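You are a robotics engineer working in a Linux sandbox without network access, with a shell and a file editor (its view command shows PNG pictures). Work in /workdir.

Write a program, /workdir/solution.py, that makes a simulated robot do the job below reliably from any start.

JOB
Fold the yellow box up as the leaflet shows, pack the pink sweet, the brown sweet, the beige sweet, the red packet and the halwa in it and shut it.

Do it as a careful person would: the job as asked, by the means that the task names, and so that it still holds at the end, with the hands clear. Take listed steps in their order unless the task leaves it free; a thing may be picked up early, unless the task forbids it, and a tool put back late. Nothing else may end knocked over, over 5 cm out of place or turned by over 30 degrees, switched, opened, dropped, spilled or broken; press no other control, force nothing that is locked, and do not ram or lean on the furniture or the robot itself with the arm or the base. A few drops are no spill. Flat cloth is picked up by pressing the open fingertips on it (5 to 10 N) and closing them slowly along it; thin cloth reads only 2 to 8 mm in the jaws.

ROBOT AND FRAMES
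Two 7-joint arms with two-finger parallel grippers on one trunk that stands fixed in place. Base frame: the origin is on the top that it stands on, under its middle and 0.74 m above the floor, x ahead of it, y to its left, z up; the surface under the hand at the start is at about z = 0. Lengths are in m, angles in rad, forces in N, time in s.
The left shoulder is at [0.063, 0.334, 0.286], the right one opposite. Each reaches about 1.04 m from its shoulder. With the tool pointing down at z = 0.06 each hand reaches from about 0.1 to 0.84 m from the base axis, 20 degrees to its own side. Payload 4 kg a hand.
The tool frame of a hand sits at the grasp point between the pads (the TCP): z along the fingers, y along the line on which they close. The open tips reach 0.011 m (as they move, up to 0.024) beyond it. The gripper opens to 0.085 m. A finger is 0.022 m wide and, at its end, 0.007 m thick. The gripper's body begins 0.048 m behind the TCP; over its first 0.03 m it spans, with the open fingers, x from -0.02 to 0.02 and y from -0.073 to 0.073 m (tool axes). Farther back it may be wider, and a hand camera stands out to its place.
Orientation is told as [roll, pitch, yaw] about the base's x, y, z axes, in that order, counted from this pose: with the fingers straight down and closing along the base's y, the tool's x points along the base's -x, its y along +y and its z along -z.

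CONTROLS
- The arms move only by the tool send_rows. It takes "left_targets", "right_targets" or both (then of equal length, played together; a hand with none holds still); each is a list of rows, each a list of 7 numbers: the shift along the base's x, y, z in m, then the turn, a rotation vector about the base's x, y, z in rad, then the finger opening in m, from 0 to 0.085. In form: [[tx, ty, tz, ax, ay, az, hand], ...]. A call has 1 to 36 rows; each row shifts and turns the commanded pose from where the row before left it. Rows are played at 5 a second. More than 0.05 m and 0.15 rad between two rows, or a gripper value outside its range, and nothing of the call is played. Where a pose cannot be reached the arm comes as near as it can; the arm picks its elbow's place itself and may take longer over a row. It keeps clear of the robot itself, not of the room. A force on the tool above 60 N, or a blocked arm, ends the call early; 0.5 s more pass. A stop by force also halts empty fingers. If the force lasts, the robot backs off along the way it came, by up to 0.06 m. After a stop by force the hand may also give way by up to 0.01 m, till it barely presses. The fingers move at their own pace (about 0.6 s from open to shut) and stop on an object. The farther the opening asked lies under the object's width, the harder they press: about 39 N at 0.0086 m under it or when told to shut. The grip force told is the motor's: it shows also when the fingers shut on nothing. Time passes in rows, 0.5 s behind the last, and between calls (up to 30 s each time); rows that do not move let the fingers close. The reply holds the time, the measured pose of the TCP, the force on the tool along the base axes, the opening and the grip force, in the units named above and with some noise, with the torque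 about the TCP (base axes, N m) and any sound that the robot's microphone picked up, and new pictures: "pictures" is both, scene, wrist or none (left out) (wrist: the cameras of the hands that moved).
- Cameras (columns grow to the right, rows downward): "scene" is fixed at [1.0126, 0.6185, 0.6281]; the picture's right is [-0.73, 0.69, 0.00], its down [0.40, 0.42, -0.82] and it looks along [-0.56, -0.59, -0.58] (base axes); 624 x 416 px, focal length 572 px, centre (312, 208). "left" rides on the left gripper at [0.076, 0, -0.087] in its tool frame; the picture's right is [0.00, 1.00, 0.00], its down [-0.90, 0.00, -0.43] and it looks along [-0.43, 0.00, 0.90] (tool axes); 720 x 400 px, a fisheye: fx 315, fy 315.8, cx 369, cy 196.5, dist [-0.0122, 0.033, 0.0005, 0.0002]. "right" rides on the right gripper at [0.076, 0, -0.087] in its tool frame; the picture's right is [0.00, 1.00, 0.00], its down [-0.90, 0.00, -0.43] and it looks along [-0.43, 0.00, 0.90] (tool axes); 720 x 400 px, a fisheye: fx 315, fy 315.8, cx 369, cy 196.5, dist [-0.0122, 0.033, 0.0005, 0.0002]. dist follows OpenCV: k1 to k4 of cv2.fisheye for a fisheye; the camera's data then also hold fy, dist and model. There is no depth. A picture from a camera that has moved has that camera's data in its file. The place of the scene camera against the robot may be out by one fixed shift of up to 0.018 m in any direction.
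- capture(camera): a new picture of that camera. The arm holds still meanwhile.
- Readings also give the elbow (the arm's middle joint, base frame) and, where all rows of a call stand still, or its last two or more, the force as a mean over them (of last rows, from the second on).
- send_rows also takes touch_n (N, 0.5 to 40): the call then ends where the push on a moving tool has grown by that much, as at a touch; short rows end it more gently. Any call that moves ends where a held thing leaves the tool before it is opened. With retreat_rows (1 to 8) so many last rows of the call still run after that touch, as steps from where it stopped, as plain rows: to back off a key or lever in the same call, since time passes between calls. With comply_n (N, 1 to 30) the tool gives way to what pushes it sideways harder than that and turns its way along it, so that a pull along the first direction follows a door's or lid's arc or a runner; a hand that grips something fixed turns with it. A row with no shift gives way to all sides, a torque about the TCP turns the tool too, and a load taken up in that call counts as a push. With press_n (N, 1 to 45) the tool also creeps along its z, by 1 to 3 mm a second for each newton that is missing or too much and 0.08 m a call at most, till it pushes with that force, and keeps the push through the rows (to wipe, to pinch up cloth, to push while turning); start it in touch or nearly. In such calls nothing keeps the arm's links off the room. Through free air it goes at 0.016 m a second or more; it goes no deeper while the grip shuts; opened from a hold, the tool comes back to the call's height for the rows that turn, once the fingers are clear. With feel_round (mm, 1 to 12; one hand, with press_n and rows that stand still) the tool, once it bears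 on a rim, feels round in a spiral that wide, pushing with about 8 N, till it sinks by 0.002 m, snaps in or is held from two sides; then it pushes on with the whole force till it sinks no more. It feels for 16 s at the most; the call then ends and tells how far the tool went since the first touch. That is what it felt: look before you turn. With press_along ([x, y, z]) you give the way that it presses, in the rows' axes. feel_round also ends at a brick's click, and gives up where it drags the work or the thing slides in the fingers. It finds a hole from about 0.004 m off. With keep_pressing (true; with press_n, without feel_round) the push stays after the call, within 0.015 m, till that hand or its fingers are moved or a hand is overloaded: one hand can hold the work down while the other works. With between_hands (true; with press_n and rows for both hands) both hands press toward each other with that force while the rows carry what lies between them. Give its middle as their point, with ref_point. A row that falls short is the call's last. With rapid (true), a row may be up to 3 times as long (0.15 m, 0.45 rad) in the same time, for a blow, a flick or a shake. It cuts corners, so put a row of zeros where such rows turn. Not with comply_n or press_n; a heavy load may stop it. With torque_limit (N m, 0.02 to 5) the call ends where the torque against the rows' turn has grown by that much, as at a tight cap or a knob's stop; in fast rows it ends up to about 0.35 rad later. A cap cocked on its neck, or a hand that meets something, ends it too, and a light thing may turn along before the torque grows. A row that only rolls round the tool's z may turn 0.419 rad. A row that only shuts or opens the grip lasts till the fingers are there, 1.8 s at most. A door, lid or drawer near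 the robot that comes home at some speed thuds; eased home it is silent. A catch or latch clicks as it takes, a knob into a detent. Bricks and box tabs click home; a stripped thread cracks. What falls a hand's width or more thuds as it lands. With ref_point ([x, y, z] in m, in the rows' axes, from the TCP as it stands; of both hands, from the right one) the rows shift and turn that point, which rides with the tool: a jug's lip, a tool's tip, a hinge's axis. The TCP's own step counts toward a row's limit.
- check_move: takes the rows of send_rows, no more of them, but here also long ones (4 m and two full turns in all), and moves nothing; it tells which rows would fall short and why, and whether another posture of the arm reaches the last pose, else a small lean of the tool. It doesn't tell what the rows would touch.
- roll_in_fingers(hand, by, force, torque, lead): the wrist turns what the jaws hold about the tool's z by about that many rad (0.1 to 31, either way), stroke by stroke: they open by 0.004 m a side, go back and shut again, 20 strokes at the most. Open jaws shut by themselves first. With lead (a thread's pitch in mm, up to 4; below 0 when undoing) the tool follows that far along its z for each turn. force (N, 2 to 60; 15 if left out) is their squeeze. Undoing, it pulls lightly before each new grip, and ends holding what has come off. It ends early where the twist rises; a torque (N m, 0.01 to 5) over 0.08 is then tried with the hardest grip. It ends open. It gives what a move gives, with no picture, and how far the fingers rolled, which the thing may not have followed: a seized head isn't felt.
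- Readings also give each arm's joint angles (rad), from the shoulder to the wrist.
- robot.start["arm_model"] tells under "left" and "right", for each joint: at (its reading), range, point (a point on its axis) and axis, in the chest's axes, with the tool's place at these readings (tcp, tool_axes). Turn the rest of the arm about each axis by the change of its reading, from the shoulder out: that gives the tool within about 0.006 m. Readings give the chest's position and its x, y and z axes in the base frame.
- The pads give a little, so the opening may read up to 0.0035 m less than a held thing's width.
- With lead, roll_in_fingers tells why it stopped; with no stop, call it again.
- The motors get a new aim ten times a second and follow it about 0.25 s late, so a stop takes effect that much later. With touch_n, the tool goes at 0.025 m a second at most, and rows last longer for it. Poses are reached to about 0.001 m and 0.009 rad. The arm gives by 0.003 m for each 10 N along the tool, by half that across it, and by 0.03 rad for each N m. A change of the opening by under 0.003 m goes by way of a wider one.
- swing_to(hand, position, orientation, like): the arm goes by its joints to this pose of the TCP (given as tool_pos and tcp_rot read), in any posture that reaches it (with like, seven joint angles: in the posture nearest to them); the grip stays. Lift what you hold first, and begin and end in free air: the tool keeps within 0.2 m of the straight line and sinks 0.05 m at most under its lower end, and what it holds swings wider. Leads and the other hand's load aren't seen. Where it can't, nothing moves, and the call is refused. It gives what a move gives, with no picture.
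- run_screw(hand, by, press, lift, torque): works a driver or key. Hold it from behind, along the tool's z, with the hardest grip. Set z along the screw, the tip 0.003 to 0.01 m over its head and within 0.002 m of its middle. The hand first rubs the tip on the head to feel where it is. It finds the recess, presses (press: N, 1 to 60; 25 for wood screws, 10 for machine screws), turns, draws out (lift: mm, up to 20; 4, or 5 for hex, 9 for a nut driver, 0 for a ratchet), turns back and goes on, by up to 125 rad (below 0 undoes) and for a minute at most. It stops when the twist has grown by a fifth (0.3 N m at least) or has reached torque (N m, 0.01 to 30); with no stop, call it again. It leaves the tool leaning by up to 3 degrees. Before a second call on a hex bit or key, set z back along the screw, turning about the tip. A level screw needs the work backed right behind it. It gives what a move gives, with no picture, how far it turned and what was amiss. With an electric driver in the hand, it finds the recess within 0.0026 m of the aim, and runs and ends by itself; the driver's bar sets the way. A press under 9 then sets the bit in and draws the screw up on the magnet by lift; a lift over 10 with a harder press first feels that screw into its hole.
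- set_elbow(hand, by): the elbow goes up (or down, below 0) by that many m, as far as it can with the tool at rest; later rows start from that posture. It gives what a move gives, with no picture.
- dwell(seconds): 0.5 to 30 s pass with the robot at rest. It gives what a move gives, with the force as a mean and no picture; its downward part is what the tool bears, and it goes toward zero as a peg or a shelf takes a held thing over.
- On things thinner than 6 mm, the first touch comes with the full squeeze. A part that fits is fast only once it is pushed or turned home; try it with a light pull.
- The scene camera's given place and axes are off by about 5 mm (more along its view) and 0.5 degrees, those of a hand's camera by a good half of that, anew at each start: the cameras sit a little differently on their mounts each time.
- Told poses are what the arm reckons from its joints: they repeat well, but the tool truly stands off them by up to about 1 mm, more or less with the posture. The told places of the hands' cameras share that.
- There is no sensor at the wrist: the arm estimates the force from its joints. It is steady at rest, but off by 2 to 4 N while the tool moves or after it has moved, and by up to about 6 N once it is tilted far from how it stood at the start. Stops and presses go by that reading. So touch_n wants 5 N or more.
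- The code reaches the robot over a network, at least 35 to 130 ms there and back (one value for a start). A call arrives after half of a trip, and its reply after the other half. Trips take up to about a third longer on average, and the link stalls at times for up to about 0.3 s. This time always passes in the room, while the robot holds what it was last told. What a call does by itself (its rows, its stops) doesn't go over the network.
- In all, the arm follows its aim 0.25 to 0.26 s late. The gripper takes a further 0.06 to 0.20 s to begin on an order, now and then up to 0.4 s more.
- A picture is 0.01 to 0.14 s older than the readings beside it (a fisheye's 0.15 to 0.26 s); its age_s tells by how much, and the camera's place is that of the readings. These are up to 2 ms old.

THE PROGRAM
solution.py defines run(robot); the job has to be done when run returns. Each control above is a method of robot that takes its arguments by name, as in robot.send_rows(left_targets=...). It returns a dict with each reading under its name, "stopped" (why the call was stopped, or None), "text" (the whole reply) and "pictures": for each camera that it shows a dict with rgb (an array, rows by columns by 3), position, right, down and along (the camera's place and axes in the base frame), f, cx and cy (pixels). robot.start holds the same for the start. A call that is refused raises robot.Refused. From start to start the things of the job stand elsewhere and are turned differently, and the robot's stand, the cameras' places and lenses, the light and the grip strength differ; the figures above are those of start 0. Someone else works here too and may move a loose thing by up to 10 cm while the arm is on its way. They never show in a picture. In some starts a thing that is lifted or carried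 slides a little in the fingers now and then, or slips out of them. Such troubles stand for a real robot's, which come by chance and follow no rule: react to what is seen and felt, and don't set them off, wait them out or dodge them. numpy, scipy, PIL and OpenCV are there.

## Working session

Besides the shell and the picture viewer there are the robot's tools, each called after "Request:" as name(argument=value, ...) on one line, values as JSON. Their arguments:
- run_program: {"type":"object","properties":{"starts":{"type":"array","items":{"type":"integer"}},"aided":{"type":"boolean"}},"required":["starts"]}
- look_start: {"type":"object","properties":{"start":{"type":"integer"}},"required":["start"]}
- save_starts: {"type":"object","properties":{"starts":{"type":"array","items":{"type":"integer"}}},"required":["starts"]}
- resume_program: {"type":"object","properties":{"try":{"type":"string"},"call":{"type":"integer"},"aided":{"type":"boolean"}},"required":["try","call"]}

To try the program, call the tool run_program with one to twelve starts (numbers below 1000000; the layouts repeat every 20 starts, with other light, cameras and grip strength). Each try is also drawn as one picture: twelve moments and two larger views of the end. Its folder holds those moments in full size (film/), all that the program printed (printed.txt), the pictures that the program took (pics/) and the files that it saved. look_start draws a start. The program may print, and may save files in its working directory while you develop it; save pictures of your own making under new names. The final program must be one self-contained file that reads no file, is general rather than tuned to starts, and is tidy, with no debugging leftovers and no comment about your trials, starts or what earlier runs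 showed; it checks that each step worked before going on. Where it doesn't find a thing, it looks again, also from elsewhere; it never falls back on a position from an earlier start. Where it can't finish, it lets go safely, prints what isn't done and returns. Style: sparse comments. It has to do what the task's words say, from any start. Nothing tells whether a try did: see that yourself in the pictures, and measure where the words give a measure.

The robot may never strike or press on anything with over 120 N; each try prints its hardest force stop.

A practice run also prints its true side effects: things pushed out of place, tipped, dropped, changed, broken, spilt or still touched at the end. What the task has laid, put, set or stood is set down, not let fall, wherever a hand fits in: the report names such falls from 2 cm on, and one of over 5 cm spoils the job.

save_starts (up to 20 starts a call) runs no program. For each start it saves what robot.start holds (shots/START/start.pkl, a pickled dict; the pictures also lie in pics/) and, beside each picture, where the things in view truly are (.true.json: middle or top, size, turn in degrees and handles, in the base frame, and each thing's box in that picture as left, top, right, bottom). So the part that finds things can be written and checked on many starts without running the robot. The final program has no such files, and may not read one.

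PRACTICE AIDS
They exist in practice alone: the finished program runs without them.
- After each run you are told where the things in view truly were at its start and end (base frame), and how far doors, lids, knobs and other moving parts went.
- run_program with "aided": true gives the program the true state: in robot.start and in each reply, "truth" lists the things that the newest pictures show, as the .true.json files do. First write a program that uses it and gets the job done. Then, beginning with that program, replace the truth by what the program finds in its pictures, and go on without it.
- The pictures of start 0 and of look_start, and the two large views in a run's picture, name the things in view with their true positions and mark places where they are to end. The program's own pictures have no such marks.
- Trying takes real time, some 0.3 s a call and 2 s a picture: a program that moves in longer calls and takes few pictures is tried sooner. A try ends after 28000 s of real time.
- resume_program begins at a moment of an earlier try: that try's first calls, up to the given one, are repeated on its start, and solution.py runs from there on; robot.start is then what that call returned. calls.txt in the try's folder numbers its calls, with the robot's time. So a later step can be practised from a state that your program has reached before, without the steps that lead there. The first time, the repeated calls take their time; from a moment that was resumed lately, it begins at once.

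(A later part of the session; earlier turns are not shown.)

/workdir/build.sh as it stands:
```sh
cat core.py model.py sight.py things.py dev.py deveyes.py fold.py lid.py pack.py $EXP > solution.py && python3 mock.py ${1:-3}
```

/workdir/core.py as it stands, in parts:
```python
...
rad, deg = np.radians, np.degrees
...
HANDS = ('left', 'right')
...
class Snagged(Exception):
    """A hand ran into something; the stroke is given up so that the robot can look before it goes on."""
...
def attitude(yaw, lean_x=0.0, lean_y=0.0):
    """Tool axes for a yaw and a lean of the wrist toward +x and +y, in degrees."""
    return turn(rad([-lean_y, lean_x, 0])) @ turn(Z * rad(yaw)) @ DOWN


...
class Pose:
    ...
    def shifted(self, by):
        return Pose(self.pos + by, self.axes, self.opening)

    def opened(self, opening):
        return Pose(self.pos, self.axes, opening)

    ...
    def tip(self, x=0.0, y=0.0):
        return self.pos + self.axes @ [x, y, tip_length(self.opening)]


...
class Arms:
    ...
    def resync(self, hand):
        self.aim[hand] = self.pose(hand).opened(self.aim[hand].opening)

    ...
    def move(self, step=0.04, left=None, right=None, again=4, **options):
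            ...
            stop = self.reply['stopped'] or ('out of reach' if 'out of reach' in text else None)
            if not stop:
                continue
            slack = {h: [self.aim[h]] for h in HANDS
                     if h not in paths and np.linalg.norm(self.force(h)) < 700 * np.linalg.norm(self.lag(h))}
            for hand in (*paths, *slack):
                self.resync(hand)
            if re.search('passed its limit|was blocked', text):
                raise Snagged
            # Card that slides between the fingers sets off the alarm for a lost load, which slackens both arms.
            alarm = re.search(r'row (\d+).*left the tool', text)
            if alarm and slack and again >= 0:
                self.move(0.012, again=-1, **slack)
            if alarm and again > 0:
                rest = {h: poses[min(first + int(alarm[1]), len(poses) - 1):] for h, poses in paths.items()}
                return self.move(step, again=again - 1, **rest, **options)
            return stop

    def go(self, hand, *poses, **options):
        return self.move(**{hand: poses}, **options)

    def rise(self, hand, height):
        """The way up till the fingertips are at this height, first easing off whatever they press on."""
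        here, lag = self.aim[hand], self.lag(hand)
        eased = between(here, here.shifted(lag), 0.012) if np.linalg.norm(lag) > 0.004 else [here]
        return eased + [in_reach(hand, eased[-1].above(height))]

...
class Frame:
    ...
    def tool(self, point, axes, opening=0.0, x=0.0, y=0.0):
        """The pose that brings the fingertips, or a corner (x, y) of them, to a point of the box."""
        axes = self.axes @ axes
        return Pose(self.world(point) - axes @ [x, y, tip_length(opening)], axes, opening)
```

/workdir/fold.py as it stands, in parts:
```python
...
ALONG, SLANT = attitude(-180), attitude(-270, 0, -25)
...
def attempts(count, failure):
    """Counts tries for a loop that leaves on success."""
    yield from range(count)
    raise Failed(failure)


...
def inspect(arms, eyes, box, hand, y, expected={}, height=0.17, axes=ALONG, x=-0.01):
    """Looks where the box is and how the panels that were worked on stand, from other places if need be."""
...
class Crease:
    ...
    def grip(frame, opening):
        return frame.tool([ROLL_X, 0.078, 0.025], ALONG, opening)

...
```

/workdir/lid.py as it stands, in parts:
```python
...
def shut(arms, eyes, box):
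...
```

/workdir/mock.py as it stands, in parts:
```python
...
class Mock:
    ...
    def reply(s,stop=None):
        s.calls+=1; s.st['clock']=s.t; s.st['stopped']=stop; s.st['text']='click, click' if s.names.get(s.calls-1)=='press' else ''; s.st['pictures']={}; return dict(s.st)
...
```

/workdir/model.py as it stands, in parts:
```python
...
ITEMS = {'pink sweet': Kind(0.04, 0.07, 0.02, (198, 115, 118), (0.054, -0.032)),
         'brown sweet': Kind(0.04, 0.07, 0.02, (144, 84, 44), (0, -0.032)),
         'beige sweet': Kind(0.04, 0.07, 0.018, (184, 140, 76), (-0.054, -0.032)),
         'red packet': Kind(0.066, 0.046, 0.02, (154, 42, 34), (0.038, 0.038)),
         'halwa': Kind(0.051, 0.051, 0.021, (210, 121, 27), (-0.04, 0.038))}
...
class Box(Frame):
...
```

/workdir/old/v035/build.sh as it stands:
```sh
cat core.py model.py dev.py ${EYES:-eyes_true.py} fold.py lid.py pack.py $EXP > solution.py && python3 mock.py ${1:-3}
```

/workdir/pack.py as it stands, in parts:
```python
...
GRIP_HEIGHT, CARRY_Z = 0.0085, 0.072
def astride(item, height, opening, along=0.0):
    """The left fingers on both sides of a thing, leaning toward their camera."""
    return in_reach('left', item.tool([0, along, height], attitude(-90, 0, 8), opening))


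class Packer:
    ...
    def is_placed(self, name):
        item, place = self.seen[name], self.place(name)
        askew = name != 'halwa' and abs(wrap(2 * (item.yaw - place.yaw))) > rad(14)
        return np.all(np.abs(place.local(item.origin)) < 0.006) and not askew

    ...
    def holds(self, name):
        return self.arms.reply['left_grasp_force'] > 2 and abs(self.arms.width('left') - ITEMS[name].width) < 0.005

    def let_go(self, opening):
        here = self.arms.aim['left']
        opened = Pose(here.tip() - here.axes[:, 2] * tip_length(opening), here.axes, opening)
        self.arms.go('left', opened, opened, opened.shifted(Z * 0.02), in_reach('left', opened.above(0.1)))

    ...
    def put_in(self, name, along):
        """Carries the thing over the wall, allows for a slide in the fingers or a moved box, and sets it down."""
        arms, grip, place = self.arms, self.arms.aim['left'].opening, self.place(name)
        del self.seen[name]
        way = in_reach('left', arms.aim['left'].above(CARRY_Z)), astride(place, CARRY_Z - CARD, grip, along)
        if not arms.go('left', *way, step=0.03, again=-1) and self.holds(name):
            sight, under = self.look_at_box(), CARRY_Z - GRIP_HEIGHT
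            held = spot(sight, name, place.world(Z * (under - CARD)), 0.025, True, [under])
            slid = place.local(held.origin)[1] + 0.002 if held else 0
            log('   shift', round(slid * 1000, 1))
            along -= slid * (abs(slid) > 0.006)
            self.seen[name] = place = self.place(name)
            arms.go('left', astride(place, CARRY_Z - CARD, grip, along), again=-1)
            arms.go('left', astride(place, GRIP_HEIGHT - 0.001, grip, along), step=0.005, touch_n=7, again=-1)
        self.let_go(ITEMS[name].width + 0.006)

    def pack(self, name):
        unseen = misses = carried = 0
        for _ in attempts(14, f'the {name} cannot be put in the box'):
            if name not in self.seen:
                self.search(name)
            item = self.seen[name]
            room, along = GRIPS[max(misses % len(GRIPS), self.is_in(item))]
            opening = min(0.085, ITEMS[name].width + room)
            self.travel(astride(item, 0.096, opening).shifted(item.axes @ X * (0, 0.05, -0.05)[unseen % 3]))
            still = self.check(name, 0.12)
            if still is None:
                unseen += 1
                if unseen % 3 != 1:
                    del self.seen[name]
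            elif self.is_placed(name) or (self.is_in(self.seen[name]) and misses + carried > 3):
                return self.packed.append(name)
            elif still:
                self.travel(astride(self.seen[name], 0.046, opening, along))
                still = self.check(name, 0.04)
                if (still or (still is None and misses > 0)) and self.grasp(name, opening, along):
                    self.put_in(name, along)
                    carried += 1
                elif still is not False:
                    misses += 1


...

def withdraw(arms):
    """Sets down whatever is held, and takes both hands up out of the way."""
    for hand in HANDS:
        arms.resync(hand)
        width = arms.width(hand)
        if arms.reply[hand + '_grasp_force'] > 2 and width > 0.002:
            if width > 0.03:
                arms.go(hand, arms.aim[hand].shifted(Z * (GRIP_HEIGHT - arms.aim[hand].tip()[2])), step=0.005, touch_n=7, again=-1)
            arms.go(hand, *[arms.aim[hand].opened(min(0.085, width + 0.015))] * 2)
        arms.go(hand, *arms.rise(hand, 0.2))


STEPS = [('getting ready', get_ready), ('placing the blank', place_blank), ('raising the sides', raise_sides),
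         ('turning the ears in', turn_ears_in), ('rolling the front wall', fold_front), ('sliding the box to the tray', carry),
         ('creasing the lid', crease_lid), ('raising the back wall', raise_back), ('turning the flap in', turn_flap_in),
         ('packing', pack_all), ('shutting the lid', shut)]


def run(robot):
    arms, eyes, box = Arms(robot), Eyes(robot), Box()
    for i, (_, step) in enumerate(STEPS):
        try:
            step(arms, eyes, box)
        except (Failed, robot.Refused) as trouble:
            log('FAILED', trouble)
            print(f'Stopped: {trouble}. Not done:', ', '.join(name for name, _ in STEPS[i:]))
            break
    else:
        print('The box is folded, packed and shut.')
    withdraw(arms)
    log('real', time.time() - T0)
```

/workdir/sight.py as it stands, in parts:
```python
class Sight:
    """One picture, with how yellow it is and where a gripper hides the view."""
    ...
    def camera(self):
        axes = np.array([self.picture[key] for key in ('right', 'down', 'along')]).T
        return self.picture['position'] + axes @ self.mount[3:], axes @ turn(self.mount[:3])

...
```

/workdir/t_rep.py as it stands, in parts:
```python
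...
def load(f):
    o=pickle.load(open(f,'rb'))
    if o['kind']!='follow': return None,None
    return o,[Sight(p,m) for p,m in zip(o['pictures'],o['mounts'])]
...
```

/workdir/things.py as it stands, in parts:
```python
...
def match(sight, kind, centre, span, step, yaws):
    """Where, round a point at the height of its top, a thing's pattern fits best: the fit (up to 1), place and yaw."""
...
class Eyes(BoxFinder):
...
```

View /workdir/v/a.png

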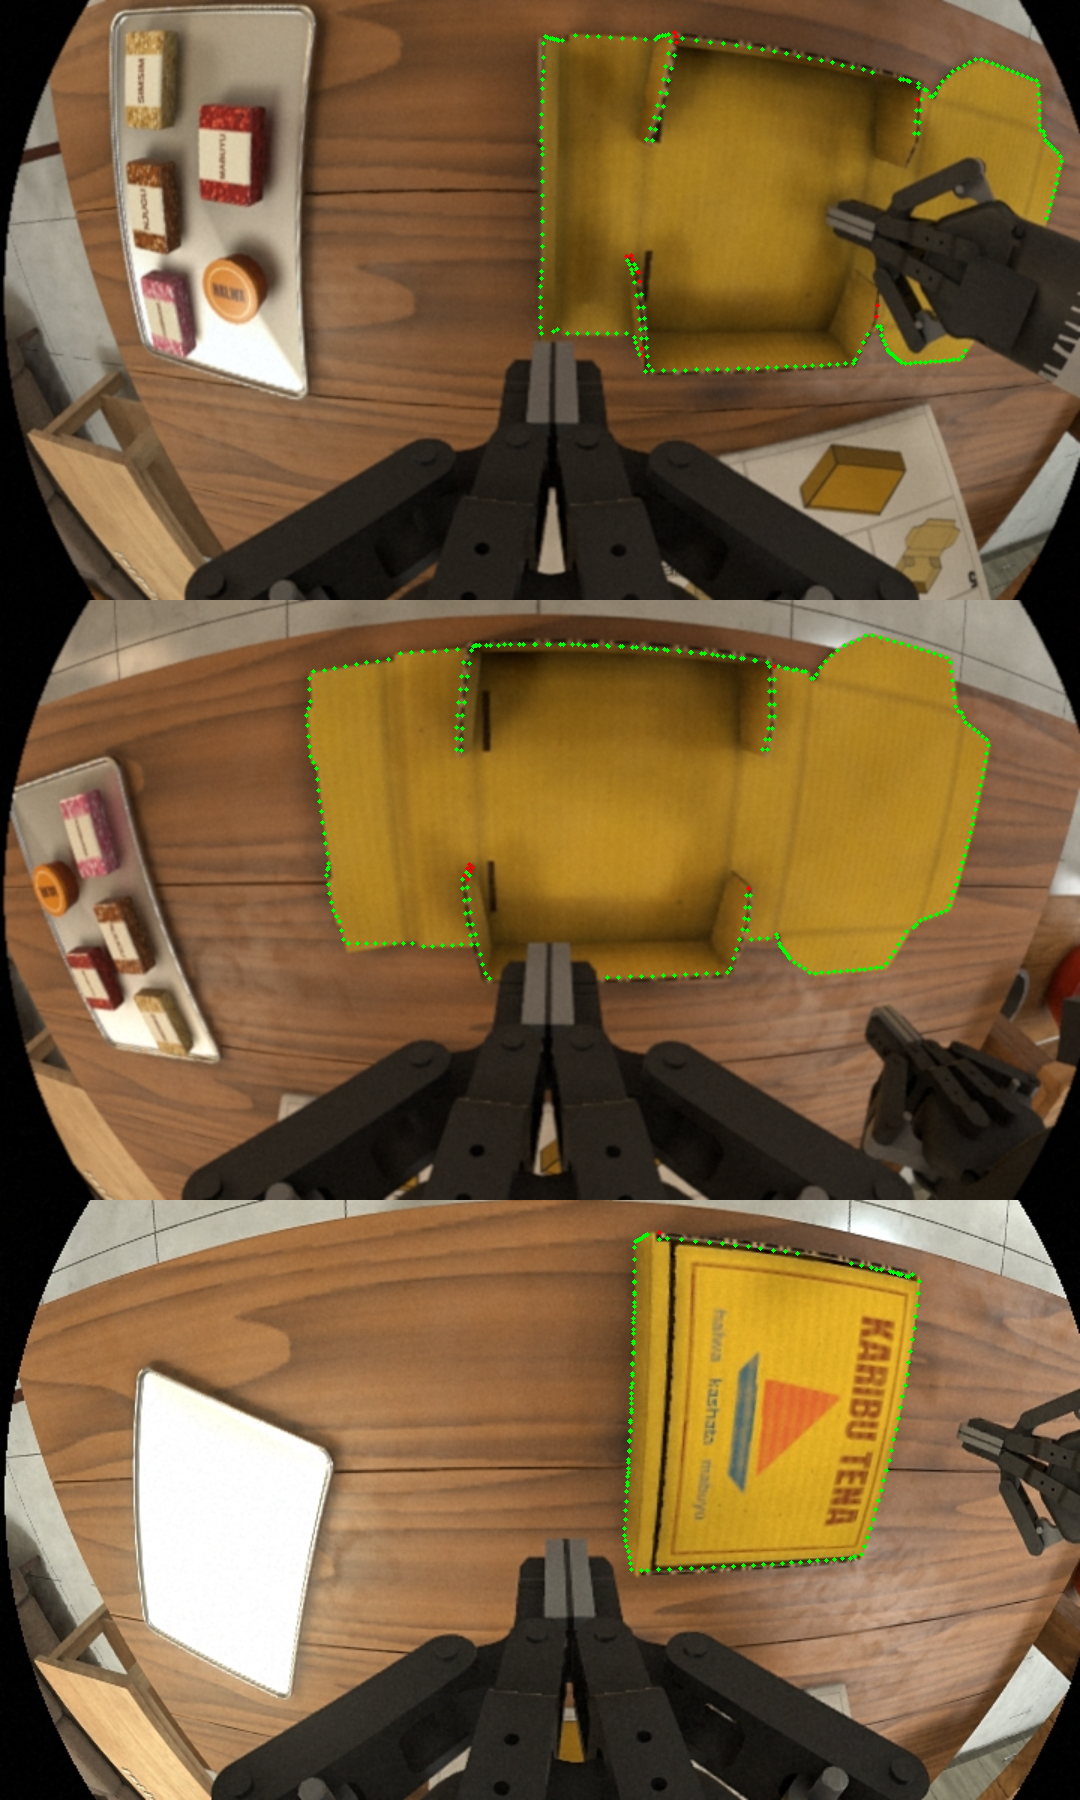

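```bash
cd /workdir && time python3 t_bat.py 1 '036_*' '040_start43' '040_start44' '040_start45' '040_start49' 2>&1 | tail -50
```

```text
MISS 1.0 452 mean [-0.13 -0.65 -0.03] sd [1.26 1.4  0.47] min share 0.79
   036_start26/obs013 0 True [-2.4 -2.8  0. ] 0.92 fw=39/52
   036_start26/obs013 1 True [-2.4 -2.8  0. ] 0.92 fw=39/52
   040_start43/obs061 0 True [-1.4  0.3 -0.3] 0.99 lid=107/94 flap=58/86
   040_start43/obs061 1 True [-1.3  0.3 -0.3] 1.0 lid=107/94 flap=58/86
   040_start44/obs063 0 True [-0.2  0.8  0.1] 1.0 lid=105/93 flap=59/87
   040_start45/obs008 0 True [-1.3  1.3  0.6] 0.94 nfe=91/84
   040_start45/obs008 1 True [-1.3  1.3  0.6] 0.94 nfe=91/84
   040_start45/obs051 0 True [-0.4  0.3  0.5] 1.0 lid=108/93 flap=59/86
   040_start45/obs051 1 True [-0.4  0.3  0.5] 1.0 lid=108/93 flap=59/86
   040_start49/obs054 0 True [-0.2  0.3  0.6] 0.99 lid=106/94 flap=59/86
real	3m28.837s
user	6m49.730s
sys	0m1.478s
```

```bash
cd /workdir && cat > t_held.py <<'EOF'
import sys,glob,pickle
def log(*a): pass
def spotted(*a): pass
exec(open('core.py').read()+open('model.py').read()+open('sight.py').read()+open('things.py').read())
for f in sorted(sum([glob.glob(f'runs/{p}/obs*.pkl') for p in sys.argv[1:]],[])):
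    o=pickle.load(open(f,'rb'))
    if o['kind']!='item' or o['span']!=0.025: continue
    s=Sight(o['pictures'][0],o['mount']); n=o['name']; t=o['items'][n]; k=ITEMS[n]; c=o['centre']; cam=s.camera()[0]
    _,top,yaw=match(s,k,c+Z*k.height,0.025,0.003,rad(range(0,180,12)))
    out=[]
    for dz in (3,0,-3,-6,-9):
        z=c[2]+dz/1000
        p=cam+(top-cam)*(z+k.height-cam[2])/(top-cam)[2]
        fit,tp,_=match(s,k,p,0.005,0.001,yaw+rad(range(-9,10,2)))
        out.append('%.3f(%+.0f)'%(fit,(tp[1]-t['centre'][1])*1000))
    print(f[5:-4],n[:5],'dz %+.0f t%d'%((t['centre'][2]-k.height/2-c[2])*1000,t['tilt']),*out)
EOF
python3 t_held.py '036_*' '040_*' | awk '{print}' | head -60
```

```text
036_start21/obs026 pink  dz +1 t0 0.783(+4) 0.830(-1) 0.853(-4) 0.856(-7) 0.844(-11)
036_start21/obs031 brown dz -1 t0 0.876(+4) 0.899(+1) 0.907(-2) 0.904(-5) 0.888(-9)
036_start21/obs036 beige dz +1 t0 0.786(+3) 0.813(-0) 0.829(-3) 0.832(-5) 0.823(-9)
036_start21/obs043 red p dz +3 t0 0.681(+4) 0.677(+0) 0.668(-2) 0.652(-5) 0.634(-7)
036_start21/obs048 halwa dz +2 t0 0.728(+1) 0.757(-2) 0.747(-6) 0.718(-10) 0.688(-14)
036_start22/obs030 pink  dz -0 t0 0.686(+6) 0.727(+3) 0.751(-1) 0.764(-4) 0.764(-7)
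036_start22/obs035 brown dz -0 t0 0.842(+5) 0.864(+2) 0.875(-1) 0.875(-4) 0.867(-7)
036_start22/obs043 beige dz -1 t0 0.727(+7) 0.765(+3) 0.789(+0) 0.802(-3) 0.807(-6)
036_start22/obs052 red p dz +2 t0 0.643(+6) 0.636(+4) 0.624(+2) 0.609(-2) 0.594(-4)
036_start22/obs057 halwa dz +1 t0 0.685(+5) 0.737(+1) 0.757(-3) 0.746(-6) 0.721(-11)
036_start28/obs027 pink  dz +1 t0 0.770(+2) 0.804(-3) 0.821(-6) 0.820(-9) 0.806(-13)
036_start28/obs032 brown dz +3 t0 0.886(-0) 0.895(-3) 0.893(-7) 0.879(-10) 0.855(-13)
036_start28/obs040 beige dz -2 t0 0.745(+3) 0.784(-0) 0.799(-3) 0.803(-8) 0.800(-11)
036_start28/obs045 red p dz +1 t0 0.737(+5) 0.739(+1) 0.734(-1) 0.718(-3) 0.695(-5)
036_start28/obs050 halwa dz +1 t0 0.726(+1) 0.759(-2) 0.759(-7) 0.731(-10) 0.697(-14)
036_start33/obs028 pink  dz +2 t0 0.790(+4) 0.826(+0) 0.842(-3) 0.840(-6) 0.827(-9)
036_start33/obs033 brown dz +2 t0 0.898(+3) 0.906(-1) 0.904(-4) 0.892(-7) 0.872(-11)
036_start33/obs038 beige dz +2 t0 0.793(+3) 0.814(-0) 0.823(-3) 0.821(-8) 0.807(-11)
036_start33/obs043 red p dz +3 t0 0.628(+5) 0.620(+2) 0.603(-0) 0.583(-2) 0.564(-6)
036_start33/obs048 halwa dz +2 t0 0.695(+1) 0.725(-2) 0.722(-5) 0.700(-9) 0.666(-13)
036_start37/obs027 pink  dz +1 t0 0.753(+4) 0.809(+0) 0.846(-4) 0.860(-8) 0.855(-11)
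036_start37/obs032 brown dz +1 t0 0.868(+3) 0.893(-0) 0.904(-4) 0.901(-7) 0.885(-11)
036_start37/obs037 beige dz +1 t0 0.767(+2) 0.803(-1) 0.828(-4) 0.837(-8) 0.832(-11)
036_start37/obs042 red p dz +2 t0 0.689(+4) 0.679(+1) 0.658(-2) 0.632(-4) 0.605(-6)
036_start37/obs047 halwa dz +0 t0 0.584(+3) 0.648(-1) 0.676(-4) 0.671(-9) 0.656(-12)
040_start43/obs026 pink  dz -1 t0 0.722(+5) 0.763(+1) 0.790(-2) 0.804(-5) 0.806(-8)
040_start43/obs031 brown dz -6 t1 0.811(+9) 0.846(+6) 0.870(+4) 0.885(+1) 0.890(-2)
040_start43/obs039 brown dz +1 t0 0.868(+4) 0.889(+0) 0.899(-3) 0.897(-7) 0.886(-10)
040_start43/obs044 beige dz +1 t0 0.736(+3) 0.765(-0) 0.784(-3) 0.793(-6) 0.793(-9)
040_start43/obs051 red p dz +1 t0 0.751(+5) 0.766(+1) 0.769(-2) 0.763(-5) 0.746(-8)
040_start43/obs056 halwa dz +1 t0 0.597(+2) 0.653(-1) 0.681(-4) 0.683(-8) 0.662(-12)
040_start44/obs027 pink  dz +1 t0 0.756(+2) 0.782(-2) 0.793(-5) 0.792(-9) 0.782(-12)
040_start44/obs035 brown dz -0 t0 0.864(+3) 0.879(-0) 0.882(-3) 0.877(-7) 0.862(-10)
040_start44/obs046 beige dz +2 t0 0.738(+2) 0.756(-2) 0.764(-5) 0.766(-8) 0.760(-11)
040_start44/obs053 red p dz +2 t0 0.904(+3) 0.911(-1) 0.900(-4) 0.877(-8) 0.846(-12)
040_start44/obs058 halwa dz -2 t1 0.607(+4) 0.657(+1) 0.673(-3) 0.660(-6) 0.627(-10)
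040_start45/obs026 pink  dz +3 t0 0.726(+2) 0.746(-2) 0.753(-5) 0.748(-8) 0.735(-11)
040_start45/obs031 brown dz +2 t0 0.833(+2) 0.841(-1) 0.840(-4) 0.831(-7) 0.816(-10)
040_start45/obs036 beige dz +1 t0 0.660(+2) 0.686(-1) 0.702(-4) 0.713(-7) 0.717(-9)
040_start45/obs041 red p dz +3 t0 0.821(+2) 0.827(-2) 0.818(-4) 0.799(-8) 0.774(-11)
040_start45/obs046 halwa dz +0 t0 0.686(+2) 0.730(-1) 0.737(-4) 0.713(-7) 0.671(-10)
040_start49/obs027 pink  dz +0 t0 0.682(+4) 0.716(+1) 0.732(-2) 0.730(-6) 0.716(-9)
040_start49/obs034 brown dz +0 t0 0.815(+5) 0.835(+1) 0.843(-2) 0.838(-5) 0.823(-8)
040_start49/obs039 beige dz +0 t0 0.646(+4) 0.680(+1) 0.706(-2) 0.719(-5) 0.721(-8)
040_start49/obs044 red p dz +2 t0 0.785(+4) 0.796(+1) 0.792(-3) 0.775(-6) 0.749(-9)
040_start49/obs049 halwa dz +2 t0 0.626(+2) 0.663(-1) 0.664(-4) 0.641(-8) 0.604(-12)
```

```bash
cd /workdir && ls runs/040_start44 | head; for r in runs/03[5-9]_* runs/040_*; do grep -a -n -A6 -E "(travel|put_in).*left the tool" $r/log.txt 2>/dev/null | grep -a -E "left the tool|spot" | sed -E 's/ +/ /g' | cut -c1-150 | sed "s|^|${r:5} |"; done | head -40
```

```text
calls.txt
film
film.png
log.txt
obs001.pkl
obs002.pkl
obs003.pkl
obs004.pkl
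obs005.pkl
obs006.pkl
035_start21 95: 141.1 travel l[ -9 119 73] e99 F[-2 -1 1] w64.4 r[ 1 -303 170] e2 F[ 1 1 -1] w0.0 stopped in row 22 (left hand): the held thing left the tool; the
035_start21 98-# spot red packet span 0.25 0.91/0.79 at 512 89 err 1.9 -5.0 -2 true (514 84 10 y-179 t0)
035_start21 100-# spot red packet span 0.12 0.90/0.81 at 514 82 err 0.0 2.0 0 true (514 84 10 y-179 t0)
035_start22 92: 141.1 travel l[-164 537 74] e575 F[-2 0 0] w38.8 r[ 1 -301 170] e1 F[-1 1 -1] w0.0 stopped in row 8 (left hand): the held thing left the tool; the
035_start22 95-# spot beige sweet span 0.25 0.58/0.56 at 249 202 err 108.9 292.0 -21 true (368 490 13 y178 t0)
035_start22 97-# spot beige sweet span 0.25 0.94/0.70 at 368 491 err 0.0 -1.0 1 true (368 490 13 y178 t0)
035_start28 37: 54.7 travel l[-43 389 73] e429 F[ 1 -4 1] w39.6 r[ -2 -302 169] e2 F[ 0 -4 1] w0.0 stopped in row 11 (left hand): the held thing left the tool; th
035_start28 40-# spot pink sweet span 0.25 0.93/0.60 at 502 361 err 3.2 1.6 1 true (500 364 34 y-82 t0)
035_start28 42-# spot pink sweet span 0.12 0.86/0.54 at 505 351 err 13.6 3.1 1 true (500 364 34 y-82 t0)
036_start22 259: 519.8 put_in l[-121 218 73] e255 F[-1 -1 1] w38.8 r[ -3 -179 27] e2 F[0 2 0] w0.0 stopped in row 15 (left hand): the held thing left the tool; th
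036_start22 262-# spot beige sweet span 0.25 0.93/0.86 at 426 290 4 err -1.6 -1.6 0 true (425 288 9 y-161 t0)
036_start22 264-# spot beige sweet span 0.12 0.91/0.88 at 427 289 4 err -2.2 -0.3 0 true (425 288 9 y-161 t0)
036_start22 289: 557.2 put_in l[-96 436 72] e418 F[ 0 -1 0] w64.4 r[ -3 -179 26] e2 F[1 1 0] w0.0 stopped in row 11 (left hand): the held thing left the tool; the
036_start22 292-# spot red packet span 0.25 0.31/0.60 at 332 223 24 NOTEXT err 157.3 273.2 68 true (455 513 14 y-173 t0)
036_start22 294-# spot red packet span 0.25 0.96/0.66 at 455 514 4 err -0.1 -1.0 0 true (455 513 14 y-173 t0)
036_start28 240: 472.4 put_in l[-55 272 72] e300 F[-1 0 1] w38.3 r[ 0 -180 24] e2 F[ 2 -3 1] w0.0 stopped in row 7 (left hand): the held thing left the tool; the 
036_start28 243-# spot beige sweet span 0.25 0.94/0.72 at 518 274 4 err -0.2 -1.0 0 true (519 274 13 y-77 t0)
036_start28 245-# spot beige sweet span 0.12 0.93/0.70 at 520 274 4 err 0.2 1.0 0 true (519 274 13 y-77 t0)
```

```bash
cd /workdir && python3 - <<'EOF'
def sub(fn, old, new):
    s=open(fn).read()
    assert s.count(old)==1, (fn, s.count(old), old[:60])
    open(fn,'w').write(s.replace(old,new))
sub('pack.py','attitude(-90, 0, 8), opening))','attitude(-90, 0, 12), opening))')
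sub('pack.py','''        """Carries the thing over the wall, allows for a slide in the fingers or a moved box, and sets it down."""''',
 '''        """Carries the thing in, allowing for a slide in the fingers or a moved box; tells whether it stayed in the grip."""''')
sub('pack.py','''        self.let_go(ITEMS[name].width + 0.006)
''','''        kept = self.holds(name)
        self.let_go(ITEMS[name].width + 0.006)
        return kept
''')
sub('pack.py','''        unseen = misses = carried = 0
''','''        unseen, misses, carried, set_down = 0, 0, 0, False
''')
sub('pack.py','''            elif self.is_placed(name) or (self''','''            elif (set_down and self.is_placed(name)) or (self''')
sub('pack.py','''                    self.put_in(name, along)
''','''                    set_down = self.put_in(name, along)
''')
s=open('pack.py').read()
a=s.index('def withdraw(')
s=s[:a]+'''def withdraw(arms):
    """Sets down whatever is held, and takes both hands up out of the way."""
    for hand in HANDS:
        arms.resync(hand)
        width = arms.width(hand)
        with suppress(Snagged):
            if arms.reply[hand + '_grasp_force'] > 2 and width > 0.002:
                if width > 0.036:
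                    low = arms.aim[hand].shifted(Z * (GRIP_HEIGHT - arms.aim[hand].tip()[2]))
                    arms.go(hand, low, step=0.005, touch_n=7, again=-1)
                arms.go(hand, *[arms.aim[hand].opened(min(0.085, width + 0.015))] * 2)
            arms.go(hand, *arms.rise(hand, 0.2))


def perform(step, arms, eyes, box):
    for _ in attempts(3, 'the hands keep running into something'):
        with suppress(Snagged):
            return step(arms, eyes, box)
        log('SNAGGED', step.__name__)
        withdraw(arms)
        arms.go('right', box.tool([0, -0.25, 0.2], ALONG))
        inspect(arms, eyes, box, 'left', 0.08, {panel: box.angle[panel] for panel in ('back wall', 'lid')}, 0.2)


STEPS = [('getting ready', get_ready), ('placing the blank', place_blank), ('raising the sides', raise_sides),
         ('turning the ears in', turn_ears_in), ('rolling the front wall', fold_front), ('sliding the box to the tray', carry),
         ('creasing the lid', crease_lid), ('raising the back wall', raise_back), ('turning the flap in', turn_flap_in),
         ('packing', pack_all), ('shutting the lid', shut)]


def run(robot):
    arms, eyes, box = Arms(robot), Eyes(robot), Box()
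    for i, (_, step) in enumerate(STEPS):
        try:
            perform(step, arms, eyes, box)
        except (Failed, Snagged, robot.Refused) as trouble:
            log('FAILED', trouble)
            print(f'Stopped: {trouble}. Not done:', ', '.join(name for name, _ in STEPS[i:]))
            break
    else:
        print('The box is folded, packed and shut.')
    withdraw(arms)
    log('real', time.time() - T0)
'''
open('pack.py','w').write(s)
sub('core.py','raise Snagged\n','raise Snagged(stop)\n')
EOF
sh build.sh 3; sh build.sh 2
```

```text
The box is folded, packed and shut.
ok: t=566 calls=214 pics=52
call 22 fold_over gap 12 link link [ 0.609 -0.109  0.005] [ 0.506 -0.157  0.037]
call 47 prise gap 4 link body [0.594 0.03  0.023] [ 0.538 -0.025  0.003]
call 48 prise gap 2 link body [0.593 0.024 0.048] [ 0.538 -0.025  0.003]
call 49 prise gap 14 link body [0.596 0.035 0.066] [ 0.538 -0.025  0.003]
The box is folded, packed and shut.
ok: t=599 calls=223 pics=58
call 31 fold_over gap 12 link link [ 0.609 -0.109  0.005] [ 0.506 -0.157  0.037]
call 56 prise gap 4 link body [0.594 0.03  0.023] [ 0.538 -0.025  0.003]
call 57 prise gap 2 link body [0.593 0.024 0.048] [ 0.538 -0.025  0.003]
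call 58 prise gap 14 link body [0.596 0.035 0.066] [ 0.538 -0.025  0.003]
```

```bash
cd /workdir && sed -i "s/unseen, misses, carried, set_down = 0, 0, 0, False/unseen, misses, carried, set_down = 0, 0, 0, name in self.packed/" pack.py && sh build.sh 3 | head -2
```

```text
The box is folded, packed and shut.
ok: t=566 calls=214 pics=52
```

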